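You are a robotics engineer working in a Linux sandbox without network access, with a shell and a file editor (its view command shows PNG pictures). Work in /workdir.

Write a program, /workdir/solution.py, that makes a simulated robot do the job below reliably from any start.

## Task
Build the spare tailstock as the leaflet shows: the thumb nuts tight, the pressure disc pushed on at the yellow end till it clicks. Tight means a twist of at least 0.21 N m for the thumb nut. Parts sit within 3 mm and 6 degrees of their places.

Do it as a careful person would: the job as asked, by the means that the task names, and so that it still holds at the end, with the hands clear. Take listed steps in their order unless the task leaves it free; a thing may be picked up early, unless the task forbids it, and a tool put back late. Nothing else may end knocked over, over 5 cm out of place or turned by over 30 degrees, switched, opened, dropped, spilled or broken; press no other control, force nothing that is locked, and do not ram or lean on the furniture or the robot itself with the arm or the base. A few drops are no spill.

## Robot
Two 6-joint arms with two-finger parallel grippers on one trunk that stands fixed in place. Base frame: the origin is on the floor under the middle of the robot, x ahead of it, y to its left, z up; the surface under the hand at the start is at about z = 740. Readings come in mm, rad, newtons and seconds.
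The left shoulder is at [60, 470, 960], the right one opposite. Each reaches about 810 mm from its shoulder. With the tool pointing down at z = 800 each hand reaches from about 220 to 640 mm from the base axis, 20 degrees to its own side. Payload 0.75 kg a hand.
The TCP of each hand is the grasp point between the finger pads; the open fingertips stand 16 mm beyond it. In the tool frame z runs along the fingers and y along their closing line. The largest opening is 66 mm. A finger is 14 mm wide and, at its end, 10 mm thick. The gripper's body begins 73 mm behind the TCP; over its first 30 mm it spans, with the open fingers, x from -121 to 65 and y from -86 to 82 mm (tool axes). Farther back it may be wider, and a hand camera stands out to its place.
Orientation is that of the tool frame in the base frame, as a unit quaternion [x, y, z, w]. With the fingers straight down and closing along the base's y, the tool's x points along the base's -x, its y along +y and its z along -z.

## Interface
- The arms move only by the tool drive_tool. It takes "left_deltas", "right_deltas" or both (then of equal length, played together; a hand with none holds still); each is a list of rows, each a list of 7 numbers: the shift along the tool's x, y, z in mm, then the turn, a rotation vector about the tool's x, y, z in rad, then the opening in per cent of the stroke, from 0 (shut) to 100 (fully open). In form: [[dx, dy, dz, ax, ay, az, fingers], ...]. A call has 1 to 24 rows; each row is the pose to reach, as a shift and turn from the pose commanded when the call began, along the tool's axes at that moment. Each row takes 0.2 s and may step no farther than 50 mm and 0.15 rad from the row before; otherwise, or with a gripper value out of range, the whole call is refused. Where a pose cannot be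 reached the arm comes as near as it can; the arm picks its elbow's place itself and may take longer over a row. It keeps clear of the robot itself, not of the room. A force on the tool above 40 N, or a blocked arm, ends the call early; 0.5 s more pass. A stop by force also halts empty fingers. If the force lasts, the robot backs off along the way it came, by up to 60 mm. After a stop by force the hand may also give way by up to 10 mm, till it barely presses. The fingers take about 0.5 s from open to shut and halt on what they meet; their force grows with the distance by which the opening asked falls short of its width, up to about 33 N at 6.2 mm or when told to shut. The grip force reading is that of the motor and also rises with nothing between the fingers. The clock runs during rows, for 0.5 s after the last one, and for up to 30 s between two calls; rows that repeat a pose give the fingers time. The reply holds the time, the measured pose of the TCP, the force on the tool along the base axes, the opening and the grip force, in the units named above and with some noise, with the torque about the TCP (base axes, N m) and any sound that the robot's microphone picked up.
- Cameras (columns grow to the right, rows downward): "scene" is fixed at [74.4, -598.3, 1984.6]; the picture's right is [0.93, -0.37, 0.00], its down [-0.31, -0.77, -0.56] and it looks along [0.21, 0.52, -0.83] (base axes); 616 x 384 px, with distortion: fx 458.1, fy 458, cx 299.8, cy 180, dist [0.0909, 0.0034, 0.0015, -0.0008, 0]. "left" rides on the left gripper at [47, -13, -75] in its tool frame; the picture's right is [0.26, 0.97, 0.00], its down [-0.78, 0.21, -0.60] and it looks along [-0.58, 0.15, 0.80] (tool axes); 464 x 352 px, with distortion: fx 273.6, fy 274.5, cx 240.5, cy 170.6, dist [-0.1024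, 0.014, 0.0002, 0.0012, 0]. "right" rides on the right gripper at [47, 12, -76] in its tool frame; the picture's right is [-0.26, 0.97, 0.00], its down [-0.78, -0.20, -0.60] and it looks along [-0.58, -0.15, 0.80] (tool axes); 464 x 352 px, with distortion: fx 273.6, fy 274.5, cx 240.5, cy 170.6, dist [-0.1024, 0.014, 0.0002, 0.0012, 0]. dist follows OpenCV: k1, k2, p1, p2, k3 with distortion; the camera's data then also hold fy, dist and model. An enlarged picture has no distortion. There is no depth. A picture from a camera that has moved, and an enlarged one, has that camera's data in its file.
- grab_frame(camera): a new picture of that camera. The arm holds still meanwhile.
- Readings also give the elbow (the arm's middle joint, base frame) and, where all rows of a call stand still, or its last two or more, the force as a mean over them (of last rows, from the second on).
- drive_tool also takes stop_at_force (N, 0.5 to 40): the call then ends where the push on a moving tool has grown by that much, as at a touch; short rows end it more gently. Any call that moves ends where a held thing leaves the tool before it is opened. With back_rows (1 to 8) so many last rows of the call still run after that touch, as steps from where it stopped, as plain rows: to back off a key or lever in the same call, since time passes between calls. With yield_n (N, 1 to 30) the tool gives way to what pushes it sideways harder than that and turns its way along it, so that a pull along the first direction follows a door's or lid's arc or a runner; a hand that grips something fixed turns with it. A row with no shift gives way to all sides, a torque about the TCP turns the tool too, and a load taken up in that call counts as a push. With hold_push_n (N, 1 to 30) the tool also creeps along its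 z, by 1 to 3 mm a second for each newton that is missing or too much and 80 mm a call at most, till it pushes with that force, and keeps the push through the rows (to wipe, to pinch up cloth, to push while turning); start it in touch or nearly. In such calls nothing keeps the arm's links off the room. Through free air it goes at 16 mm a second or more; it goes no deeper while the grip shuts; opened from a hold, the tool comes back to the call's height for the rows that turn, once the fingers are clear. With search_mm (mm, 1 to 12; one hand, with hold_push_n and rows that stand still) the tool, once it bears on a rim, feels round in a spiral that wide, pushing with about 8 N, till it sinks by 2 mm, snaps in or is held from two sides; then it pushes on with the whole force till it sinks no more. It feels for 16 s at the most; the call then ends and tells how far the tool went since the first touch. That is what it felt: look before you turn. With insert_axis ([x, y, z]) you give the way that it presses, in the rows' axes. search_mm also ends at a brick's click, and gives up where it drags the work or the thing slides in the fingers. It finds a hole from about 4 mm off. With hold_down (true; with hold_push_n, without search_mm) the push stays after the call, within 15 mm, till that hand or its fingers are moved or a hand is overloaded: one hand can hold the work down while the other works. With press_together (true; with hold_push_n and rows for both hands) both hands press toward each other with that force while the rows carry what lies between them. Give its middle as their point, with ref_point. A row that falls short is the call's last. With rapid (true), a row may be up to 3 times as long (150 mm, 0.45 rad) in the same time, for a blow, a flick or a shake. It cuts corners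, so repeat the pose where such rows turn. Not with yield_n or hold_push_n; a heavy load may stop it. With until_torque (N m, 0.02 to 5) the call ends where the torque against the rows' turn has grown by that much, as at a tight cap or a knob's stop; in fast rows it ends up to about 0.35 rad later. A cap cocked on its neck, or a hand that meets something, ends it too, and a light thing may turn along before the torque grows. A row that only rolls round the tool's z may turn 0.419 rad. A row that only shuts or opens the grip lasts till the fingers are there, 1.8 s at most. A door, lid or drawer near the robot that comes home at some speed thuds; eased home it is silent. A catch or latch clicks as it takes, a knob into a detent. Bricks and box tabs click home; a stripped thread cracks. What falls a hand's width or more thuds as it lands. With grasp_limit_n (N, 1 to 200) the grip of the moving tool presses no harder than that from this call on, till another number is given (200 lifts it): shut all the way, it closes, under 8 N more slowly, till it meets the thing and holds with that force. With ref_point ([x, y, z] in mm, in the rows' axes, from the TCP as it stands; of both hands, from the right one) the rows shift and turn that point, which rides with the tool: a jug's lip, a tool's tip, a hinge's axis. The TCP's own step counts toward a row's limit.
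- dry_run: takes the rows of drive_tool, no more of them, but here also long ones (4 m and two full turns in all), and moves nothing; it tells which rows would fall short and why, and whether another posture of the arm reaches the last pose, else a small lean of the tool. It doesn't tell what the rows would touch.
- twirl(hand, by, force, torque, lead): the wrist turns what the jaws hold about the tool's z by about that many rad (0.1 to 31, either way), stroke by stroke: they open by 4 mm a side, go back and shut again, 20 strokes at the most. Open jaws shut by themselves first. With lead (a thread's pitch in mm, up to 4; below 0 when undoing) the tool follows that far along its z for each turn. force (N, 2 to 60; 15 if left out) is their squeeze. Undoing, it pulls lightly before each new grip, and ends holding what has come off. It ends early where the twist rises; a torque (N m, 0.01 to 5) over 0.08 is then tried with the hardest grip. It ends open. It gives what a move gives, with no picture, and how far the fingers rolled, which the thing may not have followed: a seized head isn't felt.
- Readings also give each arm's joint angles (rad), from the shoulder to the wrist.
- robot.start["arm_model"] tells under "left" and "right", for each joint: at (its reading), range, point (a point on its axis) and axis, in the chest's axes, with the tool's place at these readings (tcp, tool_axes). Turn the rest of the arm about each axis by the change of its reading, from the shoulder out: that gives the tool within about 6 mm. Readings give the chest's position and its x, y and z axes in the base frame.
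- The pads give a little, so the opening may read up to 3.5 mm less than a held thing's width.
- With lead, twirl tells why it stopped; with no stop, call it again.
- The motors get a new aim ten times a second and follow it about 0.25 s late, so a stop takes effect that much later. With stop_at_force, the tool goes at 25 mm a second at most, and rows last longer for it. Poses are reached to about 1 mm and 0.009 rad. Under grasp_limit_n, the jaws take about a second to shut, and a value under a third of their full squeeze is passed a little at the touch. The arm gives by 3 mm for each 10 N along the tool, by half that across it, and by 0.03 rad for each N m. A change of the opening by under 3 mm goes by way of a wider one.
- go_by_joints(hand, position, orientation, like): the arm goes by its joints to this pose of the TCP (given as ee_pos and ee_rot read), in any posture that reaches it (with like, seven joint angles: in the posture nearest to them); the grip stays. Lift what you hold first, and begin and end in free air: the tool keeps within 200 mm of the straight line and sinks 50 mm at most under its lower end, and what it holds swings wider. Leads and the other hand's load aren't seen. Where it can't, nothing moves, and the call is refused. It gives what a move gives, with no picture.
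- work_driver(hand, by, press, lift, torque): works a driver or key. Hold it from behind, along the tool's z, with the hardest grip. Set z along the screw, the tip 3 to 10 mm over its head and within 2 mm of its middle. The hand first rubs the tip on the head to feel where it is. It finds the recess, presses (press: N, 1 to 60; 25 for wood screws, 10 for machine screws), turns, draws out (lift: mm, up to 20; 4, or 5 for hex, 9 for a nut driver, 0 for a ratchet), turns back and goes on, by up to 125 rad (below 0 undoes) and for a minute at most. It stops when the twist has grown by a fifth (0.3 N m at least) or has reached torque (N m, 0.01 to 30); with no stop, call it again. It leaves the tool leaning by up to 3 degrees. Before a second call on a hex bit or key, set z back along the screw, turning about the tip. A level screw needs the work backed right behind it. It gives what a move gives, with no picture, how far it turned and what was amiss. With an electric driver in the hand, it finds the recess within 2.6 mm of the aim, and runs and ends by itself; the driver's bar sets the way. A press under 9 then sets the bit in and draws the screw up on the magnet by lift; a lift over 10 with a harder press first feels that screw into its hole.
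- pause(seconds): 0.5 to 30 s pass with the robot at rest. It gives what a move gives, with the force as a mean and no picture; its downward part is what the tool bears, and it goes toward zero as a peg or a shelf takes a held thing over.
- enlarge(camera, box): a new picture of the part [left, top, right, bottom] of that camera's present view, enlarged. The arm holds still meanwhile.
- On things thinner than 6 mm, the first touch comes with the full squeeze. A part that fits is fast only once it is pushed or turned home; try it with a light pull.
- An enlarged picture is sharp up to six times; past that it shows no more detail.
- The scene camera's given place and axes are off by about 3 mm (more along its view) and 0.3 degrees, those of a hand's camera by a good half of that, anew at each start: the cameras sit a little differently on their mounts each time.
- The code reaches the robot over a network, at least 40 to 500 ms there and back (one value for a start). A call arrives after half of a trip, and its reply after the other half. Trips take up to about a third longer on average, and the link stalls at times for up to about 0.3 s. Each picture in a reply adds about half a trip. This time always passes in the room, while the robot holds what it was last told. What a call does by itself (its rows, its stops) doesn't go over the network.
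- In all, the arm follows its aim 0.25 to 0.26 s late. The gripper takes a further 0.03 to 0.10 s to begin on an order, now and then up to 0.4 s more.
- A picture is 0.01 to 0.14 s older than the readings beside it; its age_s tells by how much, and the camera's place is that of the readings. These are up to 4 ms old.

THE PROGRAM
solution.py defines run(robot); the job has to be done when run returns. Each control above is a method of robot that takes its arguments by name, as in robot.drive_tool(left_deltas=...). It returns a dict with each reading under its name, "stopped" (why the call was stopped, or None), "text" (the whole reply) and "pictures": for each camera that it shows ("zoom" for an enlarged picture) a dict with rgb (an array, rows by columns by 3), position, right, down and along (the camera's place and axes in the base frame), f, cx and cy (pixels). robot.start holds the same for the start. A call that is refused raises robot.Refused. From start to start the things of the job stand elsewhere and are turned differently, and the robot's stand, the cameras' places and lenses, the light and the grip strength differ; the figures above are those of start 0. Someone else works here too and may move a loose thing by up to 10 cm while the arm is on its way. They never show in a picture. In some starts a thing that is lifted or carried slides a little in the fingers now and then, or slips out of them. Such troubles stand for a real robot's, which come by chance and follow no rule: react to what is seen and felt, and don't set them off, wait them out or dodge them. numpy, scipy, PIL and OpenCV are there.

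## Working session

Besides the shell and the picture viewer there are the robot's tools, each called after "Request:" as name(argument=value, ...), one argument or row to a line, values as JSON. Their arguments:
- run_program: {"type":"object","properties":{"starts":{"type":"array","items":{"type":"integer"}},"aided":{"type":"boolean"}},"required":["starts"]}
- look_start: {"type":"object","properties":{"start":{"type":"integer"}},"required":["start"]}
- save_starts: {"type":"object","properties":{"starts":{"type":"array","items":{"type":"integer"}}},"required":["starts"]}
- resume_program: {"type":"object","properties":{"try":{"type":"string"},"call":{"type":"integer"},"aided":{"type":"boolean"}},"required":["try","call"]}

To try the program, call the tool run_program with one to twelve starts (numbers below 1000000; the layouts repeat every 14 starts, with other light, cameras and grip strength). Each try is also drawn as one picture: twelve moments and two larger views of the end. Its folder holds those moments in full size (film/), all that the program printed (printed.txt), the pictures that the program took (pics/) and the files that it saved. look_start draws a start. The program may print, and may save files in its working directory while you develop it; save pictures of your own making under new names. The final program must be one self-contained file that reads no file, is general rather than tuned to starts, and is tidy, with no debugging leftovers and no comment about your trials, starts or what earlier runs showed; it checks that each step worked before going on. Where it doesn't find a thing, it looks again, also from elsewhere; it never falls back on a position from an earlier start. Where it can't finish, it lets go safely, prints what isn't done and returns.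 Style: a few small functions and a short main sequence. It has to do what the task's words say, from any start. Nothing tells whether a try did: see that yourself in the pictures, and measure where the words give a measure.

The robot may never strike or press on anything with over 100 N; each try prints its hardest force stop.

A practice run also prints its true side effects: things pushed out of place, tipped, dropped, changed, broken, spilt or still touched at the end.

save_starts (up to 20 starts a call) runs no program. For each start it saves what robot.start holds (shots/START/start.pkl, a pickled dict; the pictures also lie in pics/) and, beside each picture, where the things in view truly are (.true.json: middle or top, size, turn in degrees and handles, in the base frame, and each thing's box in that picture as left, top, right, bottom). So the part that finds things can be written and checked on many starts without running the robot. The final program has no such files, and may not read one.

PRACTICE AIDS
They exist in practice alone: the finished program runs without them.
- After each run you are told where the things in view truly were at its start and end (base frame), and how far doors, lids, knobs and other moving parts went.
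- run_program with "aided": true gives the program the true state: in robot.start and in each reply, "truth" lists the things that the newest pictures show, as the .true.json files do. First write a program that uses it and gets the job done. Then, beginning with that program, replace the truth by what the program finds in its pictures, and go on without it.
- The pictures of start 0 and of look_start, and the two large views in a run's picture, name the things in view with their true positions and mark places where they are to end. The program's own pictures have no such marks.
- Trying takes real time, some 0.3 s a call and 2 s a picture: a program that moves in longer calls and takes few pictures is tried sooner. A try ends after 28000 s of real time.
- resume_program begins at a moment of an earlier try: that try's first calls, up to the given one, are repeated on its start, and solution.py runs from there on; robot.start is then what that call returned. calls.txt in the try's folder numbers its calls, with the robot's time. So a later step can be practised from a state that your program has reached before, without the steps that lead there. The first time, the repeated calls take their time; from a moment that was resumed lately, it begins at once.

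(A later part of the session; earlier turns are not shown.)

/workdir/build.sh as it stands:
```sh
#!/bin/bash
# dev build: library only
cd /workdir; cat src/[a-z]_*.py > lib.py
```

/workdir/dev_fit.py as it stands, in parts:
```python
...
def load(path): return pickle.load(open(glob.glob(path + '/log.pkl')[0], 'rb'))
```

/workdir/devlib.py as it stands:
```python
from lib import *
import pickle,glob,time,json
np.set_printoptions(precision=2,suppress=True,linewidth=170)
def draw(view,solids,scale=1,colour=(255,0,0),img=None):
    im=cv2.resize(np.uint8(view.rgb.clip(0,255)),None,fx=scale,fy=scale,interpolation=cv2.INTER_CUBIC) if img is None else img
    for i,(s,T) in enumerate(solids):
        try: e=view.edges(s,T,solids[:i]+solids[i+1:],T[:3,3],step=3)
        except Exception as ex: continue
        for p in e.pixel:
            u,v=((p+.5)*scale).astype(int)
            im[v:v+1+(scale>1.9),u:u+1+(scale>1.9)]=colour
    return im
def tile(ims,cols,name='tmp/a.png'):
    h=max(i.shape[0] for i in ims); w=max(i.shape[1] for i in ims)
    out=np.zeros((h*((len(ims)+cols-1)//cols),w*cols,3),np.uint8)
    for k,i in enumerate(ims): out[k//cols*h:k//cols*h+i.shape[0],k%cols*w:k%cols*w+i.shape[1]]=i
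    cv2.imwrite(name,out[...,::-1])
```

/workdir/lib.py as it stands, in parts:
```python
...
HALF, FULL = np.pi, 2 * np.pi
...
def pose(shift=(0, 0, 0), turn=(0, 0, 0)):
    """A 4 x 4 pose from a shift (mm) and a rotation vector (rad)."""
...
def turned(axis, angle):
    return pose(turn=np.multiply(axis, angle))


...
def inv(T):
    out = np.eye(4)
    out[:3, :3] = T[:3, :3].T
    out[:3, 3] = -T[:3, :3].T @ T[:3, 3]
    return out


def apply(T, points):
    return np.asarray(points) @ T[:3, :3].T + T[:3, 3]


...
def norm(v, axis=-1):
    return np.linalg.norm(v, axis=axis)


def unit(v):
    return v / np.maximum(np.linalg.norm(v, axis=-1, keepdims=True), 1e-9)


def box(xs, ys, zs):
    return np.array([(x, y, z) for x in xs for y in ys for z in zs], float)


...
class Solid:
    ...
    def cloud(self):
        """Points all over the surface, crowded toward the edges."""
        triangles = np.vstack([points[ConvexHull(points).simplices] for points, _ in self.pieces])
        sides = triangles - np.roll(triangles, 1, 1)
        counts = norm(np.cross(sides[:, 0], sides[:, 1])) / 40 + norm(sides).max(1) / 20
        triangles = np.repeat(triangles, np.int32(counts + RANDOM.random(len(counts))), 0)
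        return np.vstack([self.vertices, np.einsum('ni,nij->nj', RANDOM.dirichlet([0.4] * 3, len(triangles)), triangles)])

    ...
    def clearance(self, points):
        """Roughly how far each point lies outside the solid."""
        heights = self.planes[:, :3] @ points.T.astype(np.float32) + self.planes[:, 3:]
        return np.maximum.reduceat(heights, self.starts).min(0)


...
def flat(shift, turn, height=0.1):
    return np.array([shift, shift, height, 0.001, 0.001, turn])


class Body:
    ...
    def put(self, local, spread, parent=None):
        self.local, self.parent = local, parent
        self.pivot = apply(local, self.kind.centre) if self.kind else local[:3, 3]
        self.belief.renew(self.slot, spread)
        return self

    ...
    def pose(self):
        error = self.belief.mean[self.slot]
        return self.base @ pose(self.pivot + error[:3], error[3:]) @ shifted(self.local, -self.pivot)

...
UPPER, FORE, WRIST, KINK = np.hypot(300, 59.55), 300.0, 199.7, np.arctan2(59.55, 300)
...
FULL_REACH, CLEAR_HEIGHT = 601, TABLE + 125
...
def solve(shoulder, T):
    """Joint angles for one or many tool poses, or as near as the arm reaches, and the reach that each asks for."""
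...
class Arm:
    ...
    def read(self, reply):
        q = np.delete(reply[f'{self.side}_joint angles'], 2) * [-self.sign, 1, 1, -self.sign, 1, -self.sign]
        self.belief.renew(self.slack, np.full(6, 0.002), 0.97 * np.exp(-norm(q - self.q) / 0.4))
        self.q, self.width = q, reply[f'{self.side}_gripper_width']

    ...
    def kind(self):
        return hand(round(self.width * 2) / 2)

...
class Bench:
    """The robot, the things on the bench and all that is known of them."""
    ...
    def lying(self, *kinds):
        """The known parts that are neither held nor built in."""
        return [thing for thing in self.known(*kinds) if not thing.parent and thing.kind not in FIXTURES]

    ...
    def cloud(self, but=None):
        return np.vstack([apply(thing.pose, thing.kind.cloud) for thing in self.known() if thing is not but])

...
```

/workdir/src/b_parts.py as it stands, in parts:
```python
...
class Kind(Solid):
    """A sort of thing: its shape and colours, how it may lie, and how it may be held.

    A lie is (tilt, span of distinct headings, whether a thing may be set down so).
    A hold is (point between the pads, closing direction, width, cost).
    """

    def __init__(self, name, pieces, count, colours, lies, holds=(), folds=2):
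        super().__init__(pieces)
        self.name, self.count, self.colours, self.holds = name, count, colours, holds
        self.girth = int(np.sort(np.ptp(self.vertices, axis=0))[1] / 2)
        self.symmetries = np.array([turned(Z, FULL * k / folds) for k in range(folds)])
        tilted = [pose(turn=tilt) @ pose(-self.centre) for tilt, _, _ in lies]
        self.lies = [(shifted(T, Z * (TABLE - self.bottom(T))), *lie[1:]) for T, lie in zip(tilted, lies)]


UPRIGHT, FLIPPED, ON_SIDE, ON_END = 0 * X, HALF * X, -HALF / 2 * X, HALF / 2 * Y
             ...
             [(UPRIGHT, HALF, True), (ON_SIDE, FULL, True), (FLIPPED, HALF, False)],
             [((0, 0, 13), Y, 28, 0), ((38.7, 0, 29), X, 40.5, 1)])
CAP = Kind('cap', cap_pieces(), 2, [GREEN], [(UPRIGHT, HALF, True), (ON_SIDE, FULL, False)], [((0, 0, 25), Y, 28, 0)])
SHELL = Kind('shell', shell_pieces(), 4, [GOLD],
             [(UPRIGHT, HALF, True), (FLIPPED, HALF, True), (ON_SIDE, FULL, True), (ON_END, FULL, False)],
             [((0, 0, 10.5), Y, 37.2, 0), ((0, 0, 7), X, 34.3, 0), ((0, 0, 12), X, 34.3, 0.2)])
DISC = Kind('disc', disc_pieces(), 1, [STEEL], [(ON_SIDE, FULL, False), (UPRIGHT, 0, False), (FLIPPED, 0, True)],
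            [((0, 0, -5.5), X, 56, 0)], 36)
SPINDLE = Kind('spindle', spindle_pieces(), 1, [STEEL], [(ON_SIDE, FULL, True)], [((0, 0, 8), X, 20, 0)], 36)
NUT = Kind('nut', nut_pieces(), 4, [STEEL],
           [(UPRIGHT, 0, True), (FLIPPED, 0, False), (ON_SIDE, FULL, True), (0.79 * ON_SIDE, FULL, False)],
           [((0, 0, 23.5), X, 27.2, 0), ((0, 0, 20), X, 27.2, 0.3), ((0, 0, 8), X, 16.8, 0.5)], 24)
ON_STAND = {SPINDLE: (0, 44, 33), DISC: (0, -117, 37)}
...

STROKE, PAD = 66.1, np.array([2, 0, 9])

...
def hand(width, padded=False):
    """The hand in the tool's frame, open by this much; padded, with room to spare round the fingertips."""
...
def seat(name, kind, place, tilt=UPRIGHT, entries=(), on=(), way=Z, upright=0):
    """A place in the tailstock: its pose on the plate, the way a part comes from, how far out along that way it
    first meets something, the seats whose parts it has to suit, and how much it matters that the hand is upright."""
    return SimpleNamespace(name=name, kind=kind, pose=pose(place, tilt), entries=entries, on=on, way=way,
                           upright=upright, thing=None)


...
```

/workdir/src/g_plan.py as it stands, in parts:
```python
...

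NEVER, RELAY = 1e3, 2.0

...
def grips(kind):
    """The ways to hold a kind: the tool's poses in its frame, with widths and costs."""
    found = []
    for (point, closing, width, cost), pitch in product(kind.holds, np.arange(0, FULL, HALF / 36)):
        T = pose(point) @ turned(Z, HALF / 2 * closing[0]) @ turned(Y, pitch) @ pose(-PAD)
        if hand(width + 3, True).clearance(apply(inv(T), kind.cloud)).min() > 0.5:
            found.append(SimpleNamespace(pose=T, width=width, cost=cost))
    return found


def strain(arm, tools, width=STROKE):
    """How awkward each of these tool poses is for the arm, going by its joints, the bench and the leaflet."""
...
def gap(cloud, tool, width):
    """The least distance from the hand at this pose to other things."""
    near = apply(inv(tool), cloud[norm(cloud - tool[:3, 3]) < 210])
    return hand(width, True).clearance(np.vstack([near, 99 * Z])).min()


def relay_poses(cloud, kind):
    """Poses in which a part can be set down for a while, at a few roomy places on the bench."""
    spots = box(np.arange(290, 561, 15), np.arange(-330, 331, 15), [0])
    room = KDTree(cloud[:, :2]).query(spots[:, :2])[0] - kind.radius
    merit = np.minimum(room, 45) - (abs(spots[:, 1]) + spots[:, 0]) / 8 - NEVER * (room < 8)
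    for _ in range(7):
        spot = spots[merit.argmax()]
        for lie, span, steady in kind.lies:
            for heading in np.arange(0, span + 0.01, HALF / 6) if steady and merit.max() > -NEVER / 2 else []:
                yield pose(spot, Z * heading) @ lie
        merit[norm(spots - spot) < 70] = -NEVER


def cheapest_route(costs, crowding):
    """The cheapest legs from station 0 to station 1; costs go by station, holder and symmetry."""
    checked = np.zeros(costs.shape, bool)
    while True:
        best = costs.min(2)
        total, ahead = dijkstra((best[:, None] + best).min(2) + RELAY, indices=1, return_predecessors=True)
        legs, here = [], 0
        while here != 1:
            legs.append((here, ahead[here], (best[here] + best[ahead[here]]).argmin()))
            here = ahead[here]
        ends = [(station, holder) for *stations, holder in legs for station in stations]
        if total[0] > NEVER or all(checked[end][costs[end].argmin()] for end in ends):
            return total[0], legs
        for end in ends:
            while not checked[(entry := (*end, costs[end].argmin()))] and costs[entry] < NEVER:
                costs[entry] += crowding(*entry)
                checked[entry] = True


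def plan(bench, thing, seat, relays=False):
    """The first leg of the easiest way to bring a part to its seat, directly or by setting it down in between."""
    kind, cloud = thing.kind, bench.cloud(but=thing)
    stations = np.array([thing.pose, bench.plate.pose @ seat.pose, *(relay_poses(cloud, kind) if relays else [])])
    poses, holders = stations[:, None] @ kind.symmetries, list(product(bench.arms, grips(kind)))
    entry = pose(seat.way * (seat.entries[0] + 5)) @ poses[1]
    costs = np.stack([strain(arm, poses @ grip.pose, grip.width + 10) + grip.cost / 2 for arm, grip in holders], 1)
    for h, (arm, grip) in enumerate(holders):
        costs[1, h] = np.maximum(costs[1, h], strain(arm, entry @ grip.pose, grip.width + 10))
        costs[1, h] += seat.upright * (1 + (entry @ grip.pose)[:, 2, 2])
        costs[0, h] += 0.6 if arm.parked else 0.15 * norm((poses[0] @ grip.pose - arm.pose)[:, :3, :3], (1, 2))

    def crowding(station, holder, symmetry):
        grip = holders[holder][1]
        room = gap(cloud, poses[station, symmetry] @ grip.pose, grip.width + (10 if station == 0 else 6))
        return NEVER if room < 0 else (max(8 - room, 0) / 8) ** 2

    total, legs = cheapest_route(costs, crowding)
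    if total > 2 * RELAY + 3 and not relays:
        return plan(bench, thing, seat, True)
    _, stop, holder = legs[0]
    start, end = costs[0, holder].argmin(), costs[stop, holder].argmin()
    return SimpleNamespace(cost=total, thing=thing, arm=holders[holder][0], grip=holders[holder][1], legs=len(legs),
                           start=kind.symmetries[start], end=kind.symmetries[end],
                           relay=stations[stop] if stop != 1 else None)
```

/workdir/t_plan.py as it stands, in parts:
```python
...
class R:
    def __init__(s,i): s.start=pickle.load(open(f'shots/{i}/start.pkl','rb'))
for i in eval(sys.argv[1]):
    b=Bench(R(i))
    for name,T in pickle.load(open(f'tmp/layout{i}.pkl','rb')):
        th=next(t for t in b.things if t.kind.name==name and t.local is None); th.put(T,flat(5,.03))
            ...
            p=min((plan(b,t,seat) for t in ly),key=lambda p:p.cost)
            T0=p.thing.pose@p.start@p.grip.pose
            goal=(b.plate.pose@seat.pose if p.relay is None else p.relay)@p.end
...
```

```bash
cd /workdir; df -h . | tail -1; head -20 runs/011_start0/calls.txt; python3 - <<'EOF'
import re
p='src/b_parts.py'; s=open(p).read()
s=s.replace("A hold is (point between the pads, closing direction, width, cost).","A hold is (point between the pads, how far beyond the TCP that point is, closing direction, width, cost).")
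s=s.replace("[((0, 0, 13), Y, 28, 0), ((38.7, 0, 29), X, 40.5, 1)])","[((0, 0, 13), 8, Y, 28, 0), ((38.7, 0, 29), 8, X, 40.5, 1)])")
s=s.replace("[((0, 0, 25), Y, 28, 0)])","[((0, 0, 24), 8, Y, 28, 0)])")
s=s.replace("[((0, 0, 10.5), Y, 37.2, 0), ((0, 0, 7), X, 34.3, 0), ((0, 0, 12), X, 34.3, 0.2)])","[((0, 0, 10.5), 9, Y, 37.2, 0), ((0, 0, 7), 9, X, 34.3, 0), ((0, 0, 12), 9, X, 34.3, 0.2)])")
s=s.replace("[(ON_SIDE, FULL, False), (UPRIGHT, 0, False), (FLIPPED, 0, True)],\n            [((0, 0, -5.5), X, 56, 0)], 36)","[(ON_SIDE, FULL, True), (UPRIGHT, 0, False), (FLIPPED, 0, True)],\n            [((0, 0, -5.5), 10, X, 56, 0)], 36)")
s=s.replace("[((0, 0, 8), X, 20, 0)], 36)","[((0, 0, 8), 8, X, 20, 0)], 36)")
s=s.replace("[((0, 0, 23.5), X, 27.2, 0), ((0, 0, 20), X, 27.2, 0.3), ((0, 0, 8), X, 16.8, 0.5)], 24)","[((0, 0, 23.5), 8, X, 27.2, 0), ((0, 0, 20), 10, X, 27.2, 0.3), ((0, 0, 4), 10, X, 16.8, 0.5)], 24)")
s=s.replace("STROKE, PAD = 66.1, np.array([2, 0, 9])","STROKE = 66.1")
open(p,'w').write(s)
p='src/g_plan.py'; s=open(p).read()
s=s.replace("""    for (point, closing, width, cost), pitch in product(kind.holds, np.arange(0, FULL, HALF / 36)):
        T = pose(point) @ turned(Z, HALF / 2 * closing[0]) @ turned(Y, pitch) @ pose(-PAD)
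        if hand(width + 3, True).clearance(apply(inv(T), kind.cloud)).min() > 0.5:
            found.append(SimpleNamespace(pose=T, width=width, cost=cost))
    return found
""","""    for (point, depth, closing, width, cost), pitch in product(kind.holds, np.arange(0, FULL, HALF / 36)):
        T = pose(point) @ turned(Z, HALF / 2 * closing[0]) @ turned(Y, pitch) @ pose(-depth * Z)
        if hand(width + 3, True).clearance(apply(inv(T), kind.cloud)).min() > 0.5:
            found.append(SimpleNamespace(pose=T, pad=depth * Z, width=width, cost=cost))
    return found


def askew(arm, tools, grip):
    \"\"\"Tool poses, rolled a little about the pads where they are out of reach, and by how much.

    A part that is gripped so turns with the pads as they close.
    \"\"\"
    outward = np.sum(unit(tools[:, :3, 3] - arm.shoulder) * tools[:, :3, 1], 1)
    excess = np.maximum(solve(arm.shoulder, tools)[1] - FULL_REACH + 12, 0)
    rolls = np.clip(-excess * outward / (WRIST * outward ** 2 + 5), -0.22, 0.22)
    return tools @ np.array([pose(grip.pad, roll * X) @ pose(-grip.pad) for roll in rolls]), abs(rolls)
""")
s=s.replace("""    for h, (arm, grip) in enumerate(holders):
        costs[1, h] = np.maximum(costs[1, h], strain(arm, entry @ grip.pose, grip.width + 10))
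        costs[1, h] += seat.upright * (1 + (entry @ grip.pose)[:, 2, 2])
        costs[0, h] += 0.6 if arm.parked else 0.15 * norm((poses[0] @ grip.pose - arm.pose)[:, :3, :3], (1, 2))

    def crowding(station, holder, symmetry):
        grip = holders[holder][1]
        room = gap(cloud, poses[station, symmetry] @ grip.pose, grip.width + (10 if station == 0 else 6))
        return NEVER if room < 0 else (max(8 - room, 0) / 8) ** 2
""","""    picks = [askew(arm, poses[0] @ grip.pose, grip) for arm, grip in holders]
    for h, ((arm, grip), (tools, rolls)) in enumerate(zip(holders, picks)):
        costs[0, h] = strain(arm, tools, grip.width + 10) + grip.cost / 2 + 10 * rolls
        costs[0, h] += 0.6 if arm.parked else 0.15 * norm((tools - arm.pose)[:, :3, :3], (1, 2))
        costs[1, h] = np.maximum(costs[1, h], strain(arm, entry @ grip.pose, grip.width + 10))
        costs[1, h] += seat.upright * (1 + (entry @ grip.pose)[:, 2, 2])

    def crowding(station, holder, symmetry):
        grip = holders[holder][1]
        tool = poses[station, symmetry] @ grip.pose if station else picks[holder][0][symmetry]
        room = gap(cloud, tool, min(grip.width + (6 if station else 10), STROKE))
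        return NEVER if room < -2 else (max(8 - room, 0) / 6) ** 3
""")
s=s.replace("""                           start=kind.symmetries[start], end=kind.symmetries[end],
""","""                           pick=inv(thing.pose) @ picks[holder][0][start], start=kind.symmetries[start],
                           end=kind.symmetries[end],
""")
open(p,'w').write(s)
EOF
./build.sh; sed -i 's/T0=p.thing.pose@p.start@p.grip.pose/T0=p.thing.pose@p.pick/' t_plan.py; export OMP_NUM_THREADS=1 OPENBLAS_NUM_THREADS=1; (python3 t_plan.py "range(7)" > tmp/p0.txt 2>&1 &  python3 t_plan.py "range(7,14)" > tmp/p1.txt 2>&1; wait); cat tmp/p0.txt tmp/p1.txt
```

```text
/dev/vda        252G  1.8G   80G   3% /
1 3.0 s go_by_joints
2 4.1 s go_by_joints
3 8.0 s drive_tool
4 9.1 s pause
5 9.2 s enlarge
6 9.3 s enlarge
7 10.6 s drive_tool
8 11.7 s pause
9 11.8 s enlarge
10 11.9 s enlarge
11 13.2 s drive_tool
12 14.3 s pause
13 14.3 s enlarge
14 14.5 s enlarge
15 17.8 s drive_tool
16 18.9 s pause
17 19.0 s enlarge
18 19.2 s enlarge
19 21.2 s drive_tool
20 22.4 s pause
layout 0 plate [440. 143. 781.]
    blo:l0.7(0,0) blo:l0.7(0,0) she:l0.6(0,0) she:l0.6(0,0) spi:l0.8(19,0) she:r1.6(9,10)> she:l1.5(0,0) she:r1.6(9,10)> she:l1.5(0,0) cap:r2.6(9,10)> cap:l2.5(0,0) cap:r3.7(30,29)> cap:l2.5(0,0) nut:r0.7(4,4)> nut:l0.6(0,0) nut:r0.7(4,4)> nut:l0.6(0,0) nut:r1.1(14,15)> nut:l0.9(0,0) nut:r3.2(39,50)> nut:l0.6(0,0) dis:l6.3(21,20) 67.1
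layout 1 plate [439.  90. 781.]
    blo:l0.9(4,4) blo:l0.9(5,4) she:l0.7(9,9) she:l0.6(0,0) spi:l0.8(19,0) she:r3.8(19,19) she:r1.5(0,0)> she:l1.5(0,0) cap:r4.7(29,29) cap:r7.2(44,45)> cap:l2.5(0,0) nut:l1.5(5,4) nut:r0.6(0,0)> nut:l0.6(0,0) nut:r2.1(0,0)> nut:l2.1(4,5) nut:r1.9(41,29)> nut:l0.6(0,0) dis:r3.2(43,39) 52.3
layout 2 plate [440.  -5. 781.]
    blo:l3.4(35,35) blo:l1.2(10,10) she:l0.6(0,0)> she:r0.6(4,5) she:l1.5(14,15) spi:r3.5(43,20) she:r1.7(0,0) she:r4.6(19,20) cap:r2.7(0,0) cap:r4.9(29,30) nut:r1.9(0,0)> nut:l1.9(4,5) nut:r3.4(9,10) nut:r1.8(4,5) nut:r0.6(0,0) dis:r0.8(20,0) 31.4
layout 3 plate [444. 144. 781.]
    blo:l0.7(0,0) block:MISSING she:l0.6(0,0) she:l0.6(5,4) spi:l0.8(20,0) she:r1.5(0,0)> she:l1.5(0,0) she:r1.4(19,19)> she:l0.7(0,0) cap:r2.5(5,4)> cap:l2.5(0,0) cap:l7.0(50,50) nut:r0.6(0,0)> nut:l0.6(0,0) nut:r0.6(0,0)> nut:l0.6(0,0) nut:r1.0(0,0)> nut:l1.0(0,0) nut:r5.9(49,39)> nut:l3.1(40,50)> nut:l0.6(0,0) dis:l3.0(43,40)> dis:l0.7(10,14) 56.9
layout 4 plate [439. 199. 781.]
    blo:l0.7(0,0) blo:l0.7(0,0) she:l0.6(0,0) she:l0.8(15,15) spi:l0.6(10,0) she:r1.9(20,20)> she:l1.5(0,0) she:r1.9(20,20)> she:l1.5(0,0) cap:l2.5(0,0) cap:l4.7(30,29) nut:l0.6(0,0) nut:r0.8(14,15)> nut:l0.6(0,0) nut:l2.9(7,0) nut:l3.7(11,0) dis:l2.0(29,0) 29.7
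layout 5 plate [398. 144. 781.]
    blo:l0.7(0,0) blo:l0.7(0,0) she:l0.6(0,0) she:l0.6(4,5) spi:l0.6(9,0) she:r3.9(19,19)> she:l3.3(14,14) she:r4.2(20,19)> she:l3.5(20,19) cap:l4.0(24,25) cap:r4.3(9,10)> cap:l4.2(30,29) nut:r0.6(0,0)> nut:l0.6(0,0) nut:r0.6(0,0)> nut:l0.6(0,0) nut:r1.9(36,35)> nut:l0.6(0,0) nut:MISSING dis:l2.0(24,15) 33.9
layout 6 plate [390. 155. 781.]
    blo:l0.7(0,0) blo:l0.8(0,0) she:l0.6(0,0) she:r1000.6(0,179)NEVER[408. -90. 750.] spi:l0.8(20,0) she:r3.8(20,19)> she:l3.1(20,19) shell:MISSING cap:l3.8(25,24) cap:r2.1(0,0)> cap:l2.1(25,24) nut:l2.0(5,4) nut:r0.6(0,0)> nut:l0.6(0,0) nut:r1.8(41,29)> nut:l0.6(0,0) nut:l2.0(21,50)> nut:l0.6(0,0) dis:l1.4(22,10) 34.8
layout 7 plate [446. 204. 781.]
    blo:l0.7(0,0) blo:l0.7(0,0) she:l0.6(0,0) she:l0.8(10,10) spi:l0.8(20,0) she:r1.9(19,20)> she:l1.5(0,0) she:r1.9(20,20)> she:l1.5(0,0) cap:l4.8(25,24) cap:r6.5(19,15)> cap:l2.5(0,0) nut:l1.0(0,0) nut:l1.2(5,4) nut:r0.8(14,15)> nut:l0.6(0,0) nut:r0.8(15,15)> nut:l0.6(0,0) dis:l3.2(33,14) 38.7
layout 8 plate [397. 150. 781.]
    blo:l0.7(0,0) blo:l0.7(0,0) she:l0.6(0,0) she:l0.6(0,0) spi:l0.8(20,0) she:r3.6(14,14)> she:l3.3(14,15) she:r1000.6(0,90)NEVER[ 490. -192.  763.] cap:l3.8(4,4) cap:r1001.0(30,30)NEVER[535. -54. 759.] nut:r0.6(0,0)> nut:l0.6(0,0) nut:l3.7(11,0) nut:l4.1(12,0) nut:l1002.8(89,0)NEVER[709. 258. 754.] dis:l1.3(20,4) 30.5
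layout 9 plate [447.   0. 781.]
    blo:l3.3(34,34) blo:l2.6(25,25) she:l0.7(0,0)> she:r0.7(9,9) she:l0.7(4,4) spi:l1.3(27,22) she:r1.9(0,0) she:r4.5(20,19) cap:r2.9(5,4) cap:r3.6(25,25)> cap:l2.8(4,4) nut:r2.0(0,0)> nut:l2.0(4,4) nut:r3.9(9,9) nut:r2.2(4,4) nut:l5.9(49,39)> nut:l3.1(40,50)> nut:r0.6(0,0) dis:r5.1(37,19) 49.9
layout 10 plate [386.  -9. 781.]
    blo:l2.3(29,29) blo:l0.7(0,0) she:l1.8(25,24) she:l1.8(10,9) spi:l1.2(22,20) she:r1.5(0,0) she:r2.6(15,14) cap:r2.9(0,0) cap:r6.2(30,29) nut:l1.6(25,25)> nut:l0.9(0,0) nut:r1.5(4,4) nut:r0.7(0,0) nut:r0.6(0,0) dis:r0.6(9,0) 31.4
layout 11 plate [445.  83. 781.]
    blo:l1.1(9,10) blo:l0.7(0,0) she:l0.7(9,10) she:l2.5(19,20) spi:l0.8(20,0) she:r3.8(19,19) she:r1.6(9,10)> she:l1.5(0,0) cap:r4.8(29,30) cap:r6.8(32,29)> cap:l2.5(0,0) nut:r0.7(4,4)> nut:l0.6(0,0) nut:r0.7(4,4)> nut:l0.6(0,0) nut:r3.2(4,4)> nut:l3.1(10,10) nut:r2.7(4,4) dis:r3.6(43,39) 45.3
layout 12 plate [445. 145. 781.]
    blo:l0.7(0,0) blo:l0.7(0,0) she:l0.6(0,0) she:l1.0(10,10) spi:l0.8(20,0) she:r1.5(0,0)> she:l1.5(0,0) she:r1.5(0,0)> she:l1.5(0,0) cap:r3.4(30,29)> cap:l2.5(0,0) cap:r4.9(34,35)> cap:l2.5(0,0) nut:l0.6(0,0) nut:l2.5(5,4) nut:r1.0(0,0)> nut:l1.0(0,0) nut:r0.6(0,0)> nut:l0.6(0,0) dis:l4.1(35,20) 39.0
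layout 13 plate [388.  42. 781.]
    blo:l1.1(4,4) blo:l0.7(0,0) she:l0.8(9,9) she:l0.6(0,0) spi:l0.7(11,5) she:r1.8(0,0) shell:MISSING cap:r2.8(4,4) cap:r5.1(39,39) nut:r1.1(0,0)> nut:l3.9(12,0) nut:r1.4(15,14)> nut:l3.9(12,0) nut:l4.9(28,10)> nut:l4.2(40,50)> nut:r1.8(4,4) nut:MISSING dis:r0.9(22,9) 28.6
```

```bash
cd /workdir; sed -i 's/\[((0, 0, 24), 8, Y, 28, 0)\])/[((0, 0, 25.5), 9, Y, 28, 0)])/; s/(ON_SIDE, FULL, True), (ON_END, FULL, False)\]/(ON_SIDE, FULL, True), (ON_END, FULL, True)]/' src/b_parts.py; sed -i 's/+ 10 \* rolls/+ 13 * rolls/' src/g_plan.py; ./build.sh; cat > t.py <<'EOF'
from devlib import *
class R:
    def __init__(s,i): s.start=pickle.load(open(f'shots/{i}/start.pkl','rb'))
for i in (8,):
    b=Bench(R(i))
    for name,T in pickle.load(open(f'tmp/layout{i}.pkl','rb')):
        th=next(t for t in b.things if t.kind.name==name and t.local is None); th.put(T,flat(5,.03))
    for d in b.lying(CAP):
        print(d.pose.round(2))
        for a in b.arms:
            out=[]
            for g in grips(CAP):
                T,r=askew(a,d.pose@CAP.symmetries@g.pose,g); c=strain(a,T,38)
                for k in np.flatnonzero(c<NEVER): out.append((T[k][:3,2].round(2),r[k].round(2),c[k].round(1),round(float(gap(b.cloud(but=d),T[k],38)),1)))
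            print(a.side,out[:8])
EOF
python3 t.py | sed 's/array//g; s/np.float64//g'
```

```text
[[  0.26  -0.97  -0.   534.73]
 [  0.97   0.26  -0.   -53.52]
 [  0.    -0.     1.   740.  ]
 [  0.     0.     0.     1.  ]]
left []
right [(([ 0.22,  0.84, -0.5 ]), (0.0), (2.9), 5.2), (([ 0.21,  0.79, -0.57]), (0.0), (1.8), 4.7), (([ 0.2 ,  0.74, -0.64]), (0.0), (1.1), 4.3), (([ 0.18,  0.68, -0.71]), (0.0), (0.9), 8.2), (([ 0.17,  0.62, -0.77]), (0.0), (0.7), 16.9), (([ 0.15,  0.55, -0.82]), (0.0), (0.5), 25.0), (([ 0.13,  0.48, -0.87]), (0.0), (0.4), 32.4), (([ 0.11,  0.41, -0.91]), (0.0), (0.4), 39.0)]
[[ -0.99  -0.12   0.   305.78]
 [  0.12  -0.99  -0.    33.32]
 [  0.    -0.     1.   740.  ]
 [  0.     0.     0.     1.  ]]
left [(([ 0.86, -0.1 , -0.5 ]), (0.0), (2.9), 5.0), (([ 0.81, -0.1 , -0.57]), (0.0), (1.8), 5.4), (([ 0.76, -0.09, -0.64]), (0.0), (1.1), 5.7), (([ 0.7 , -0.08, -0.71]), (0.0), (0.9), 5.9), (([ 0.64, -0.08, -0.77]), (0.0), (0.7), 6.1), (([-0.57,  0.07, -0.82]), (0.0), (1.3), 3.1), (([ 0.57, -0.07, -0.82]), (0.0), (0.5), 6.1), (([-0.5 ,  0.06, -0.87]), (0.0), (0.8), 2.9)]
right [(([ 0.86, -0.1 , -0.5 ]), (0.0), (3.1), 5.0), (([ 0.81, -0.1 , -0.57]), (0.0), (2.0), 5.4), (([ 0.76, -0.09, -0.64]), (0.0), (1.1), 5.7), (([ 0.7 , -0.08, -0.71]), (0.0), (0.9), 5.9), (([ 0.64, -0.08, -0.77]), (0.0), (0.7), 6.1), (([ 0.57, -0.07, -0.82]), (0.0), (0.5), 6.1), (([-0.49,  0.13, -0.86]), (0.07), (1.5), 3.4), (([ 0.5 , -0.06, -0.87]), (0.0), (0.4), 6.0)]
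```

View /workdir/tmp/o1.png

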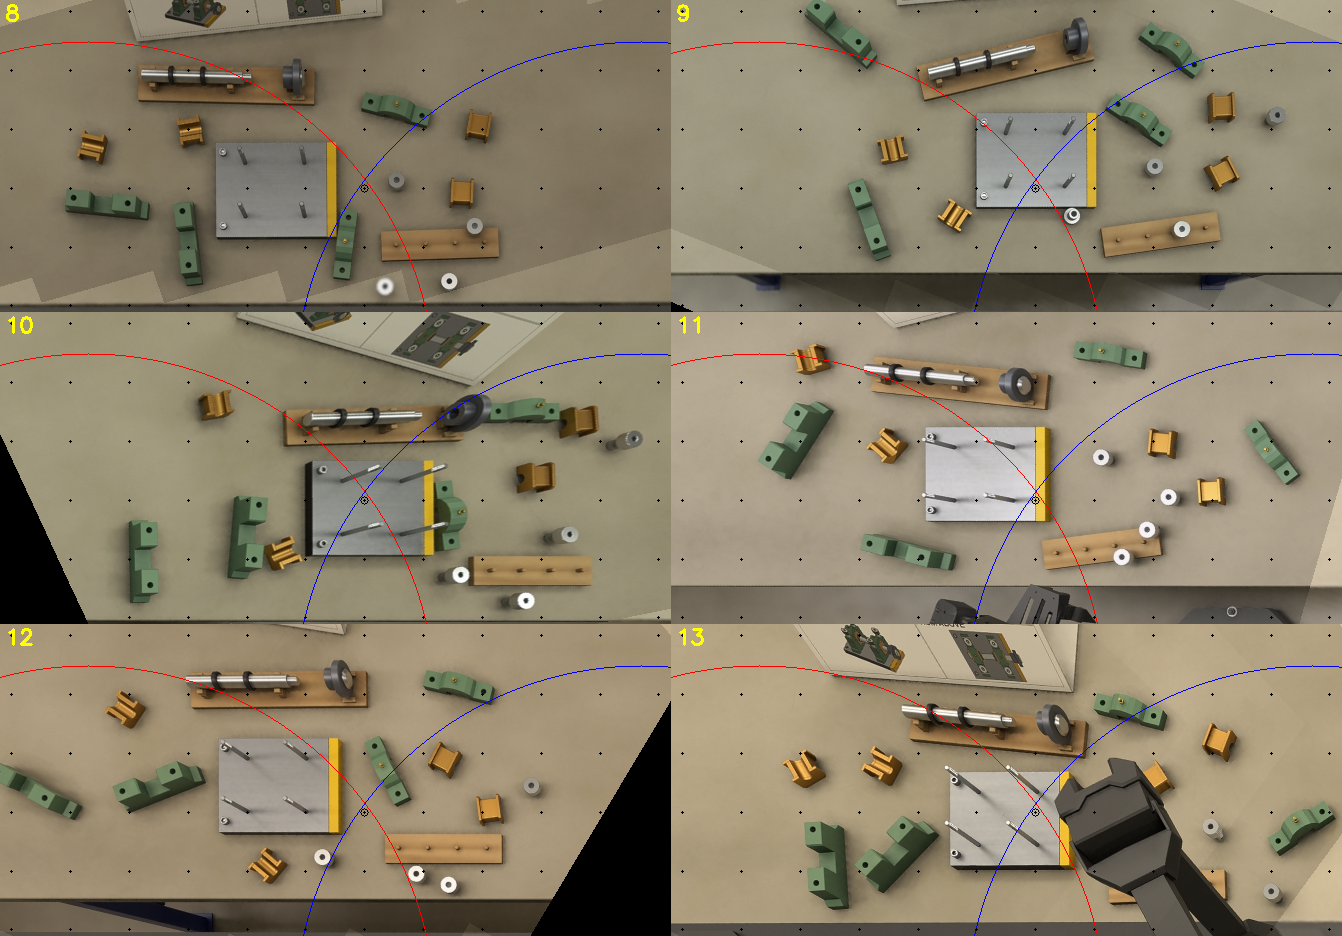

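```bash
cd /workdir; python3 - <<'EOF'
p='src/g_plan.py'; s=open(p).read()
a=s.index("def relay_poses"); b=s.index("def cheapest_route")
s=s[:a]+'''def relay_poses(cloud, kind):
    """Poses in which a part can be set down for a while, at roomy places that suit both arms."""
    free = np.ones((800, 1400), np.uint8)
    free[tuple((cloud[:, :2] + [0, 700]).clip(0, [799, 1399]).astype(int).T)] = 0
    room = cv2.distanceTransform(cv2.erode(free, np.ones((9, 9))), cv2.DIST_L2, 3)
    room[:FRONT] = 0
    spots = box(np.arange(280, 561, 10), np.arange(-330, 331, 10), [0])
    for lie, span, steady in kind.lies:
        for heading in np.arange(0, span + 0.01, HALF / 6) if steady else []:
            footprint = apply(turned(Z, heading) @ lie, kind.cloud[::len(kind.cloud) // 80]) + 700 * Y
            least = room[tuple(np.int32(spots[:, None] + footprint)[..., :2].T)].min(0)
            merit = np.minimum(least, 36) - (abs(spots[:, 1]) + spots[:, 0]) / 8 - NEVER * (least < 8)
            for _ in range(4 if span else 7):
                if merit.max() > -NEVER / 2:
                    yield pose(spots[merit.argmax()], Z * heading) @ lie
                    merit[norm(spots - spots[merit.argmax()]) < 80] = -NEVER


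'''+s[b:]
s=s.replace("NEVER, RELAY = 1e3, 2.0","NEVER, RELAY, FRONT = 1e3, 2.0, 268")
open(p,'w').write(s)
EOF
./build.sh; export OMP_NUM_THREADS=1 OPENBLAS_NUM_THREADS=1; (python3 t_plan.py "[0,3,6,8]" > tmp/p0.txt 2>&1 &  python3 t_plan.py "[9,10,11,13]" > tmp/p1.txt 2>&1; wait); cat tmp/p0.txt tmp/p1.txt
```

```text
layout 0 plate [440. 143. 781.]
    blo:l0.7(0,0) blo:l0.7(0,0) she:l0.6(0,0) she:l0.6(0,0) spi:l0.8(19,0) she:r1.5(0,0)> she:l1.5(0,0) she:r1.5(0,0)> she:l1.5(0,0) cap:r1.2(0,0)> cap:l1.1(0,0) cap:r2.3(30,29)> cap:l1.1(0,0) nut:r0.6(4,4)> nut:l0.6(0,0) nut:r0.6(4,4)> nut:l0.6(0,0) nut:r1.1(14,15)> nut:l0.9(0,0) nut:r3.2(39,50)> nut:l0.6(0,0) dis:l6.3(22,20) 71.0
layout 3 plate [444. 144. 781.]
    blo:l0.7(0,0) block:MISSING she:l0.6(0,0) she:l0.6(5,4) spi:l0.8(20,0) she:r1.5(0,0)> she:l1.5(0,0) she:r1.4(19,19)> she:l0.7(0,0) cap:r1.2(0,0)> cap:l1.1(0,0) cap:l5.7(50,50) nut:r0.6(0,0)> nut:l0.6(0,0) nut:r0.6(0,0)> nut:l0.6(0,0) nut:r1.0(0,0)> nut:l1.0(0,0) nut:r5.9(49,39)> nut:l3.1(40,50)> nut:l0.6(0,0) dis:l3.0(43,40)> dis:l0.7(10,14) 65.5
layout 6 plate [390. 155. 781.]
    blo:l0.7(0,0) blo:l0.8(0,0) she:l0.6(0,0) she:r1000.6(0,179)NEVER[408. -90. 750.] spi:l0.8(20,0) she:r3.8(20,19)> she:l3.1(14,14) shell:MISSING cap:l2.5(20,20) cap:r0.6(0,0)> cap:l0.6(0,0) nut:l2.0(5,4) nut:r0.6(0,0)> nut:l0.6(0,0) nut:r1.8(41,29)> nut:l0.6(0,0) nut:l2.0(21,50)> nut:l0.6(0,0) dis:l1.4(22,10) 36.4
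layout 8 plate [397. 150. 781.]
    blo:l0.7(0,0) blo:l0.7(0,0) she:l0.6(0,0) she:l0.6(0,0) spi:l0.8(20,0) she:r2.0(0,0)> she:l2.0(4,5) she:r1000.6(0,90)NEVER[ 490. -192.  763.] cap:l1.5(0,0) cap:r1.8(25,24)> cap:l1.1(0,0) nut:r0.6(0,0)> nut:l0.6(0,0) nut:l4.2(10,9) nut:l4.8(12,0) nut:l1001.0(83,25)>NEVER[709. 258. 754.] dis:l1.3(20,4) 39.6
layout 9 plate [447.   0. 781.]
    blo:l3.3(34,34) blo:l2.6(25,25) she:l0.7(0,0)> she:r0.7(9,9) she:l0.7(4,4) spi:l1.3(27,22) she:r1.9(0,0) she:r4.5(20,19) cap:r1.6(0,0) cap:r4.5(40,39) nut:r2.0(0,0)> nut:l2.0(4,4) nut:r3.9(9,9) nut:r2.2(4,4) nut:l5.9(49,39)> nut:l3.1(40,50)> nut:r0.6(0,0) dis:r5.2(37,19) 50.6
layout 10 plate [386.  -9. 781.]
    blo:l2.3(29,29) blo:l0.7(0,0) she:l1.8(25,24) she:l1.8(10,9) spi:l1.2(22,20) she:r1.5(0,0) she:r2.6(15,14) cap:r1.5(0,0) cap:r3.9(20,19) nut:l1.6(25,25)> nut:l0.9(0,0) nut:r1.5(4,4) nut:r0.7(0,0) nut:r0.6(0,0) dis:r0.6(9,0) 35.1
layout 11 plate [445.  83. 781.]
    blo:l1.1(9,10) blo:l0.7(0,0) she:l0.7(9,10) she:l2.5(19,20) spi:l0.8(20,0) she:r3.8(19,19) she:r1.5(4,4)> she:l1.5(0,0) cap:r3.8(34,35) cap:r5.9(36,34)> cap:l1.1(0,0) nut:r0.6(4,4)> nut:l0.6(0,0) nut:r0.6(4,4)> nut:l0.6(0,0) nut:r3.1(4,4)> nut:l3.1(10,10) nut:r2.7(4,4) dis:r3.6(43,39) 48.4
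layout 13 plate [388.  42. 781.]
    blo:l1.1(4,4) blo:l0.7(0,0) she:l0.8(9,9) she:l0.6(0,0) spi:l0.7(11,5) she:r1.8(0,0) shell:MISSING cap:r1.5(0,0) cap:r4.6(39,39) nut:r1.0(0,0)> nut:l3.5(10,9) nut:r1.3(15,14)> nut:l3.5(10,9) nut:l4.9(28,10)> nut:l4.2(40,50)> nut:r1.8(4,4) nut:MISSING dis:r0.9(22,9) 28.6
```

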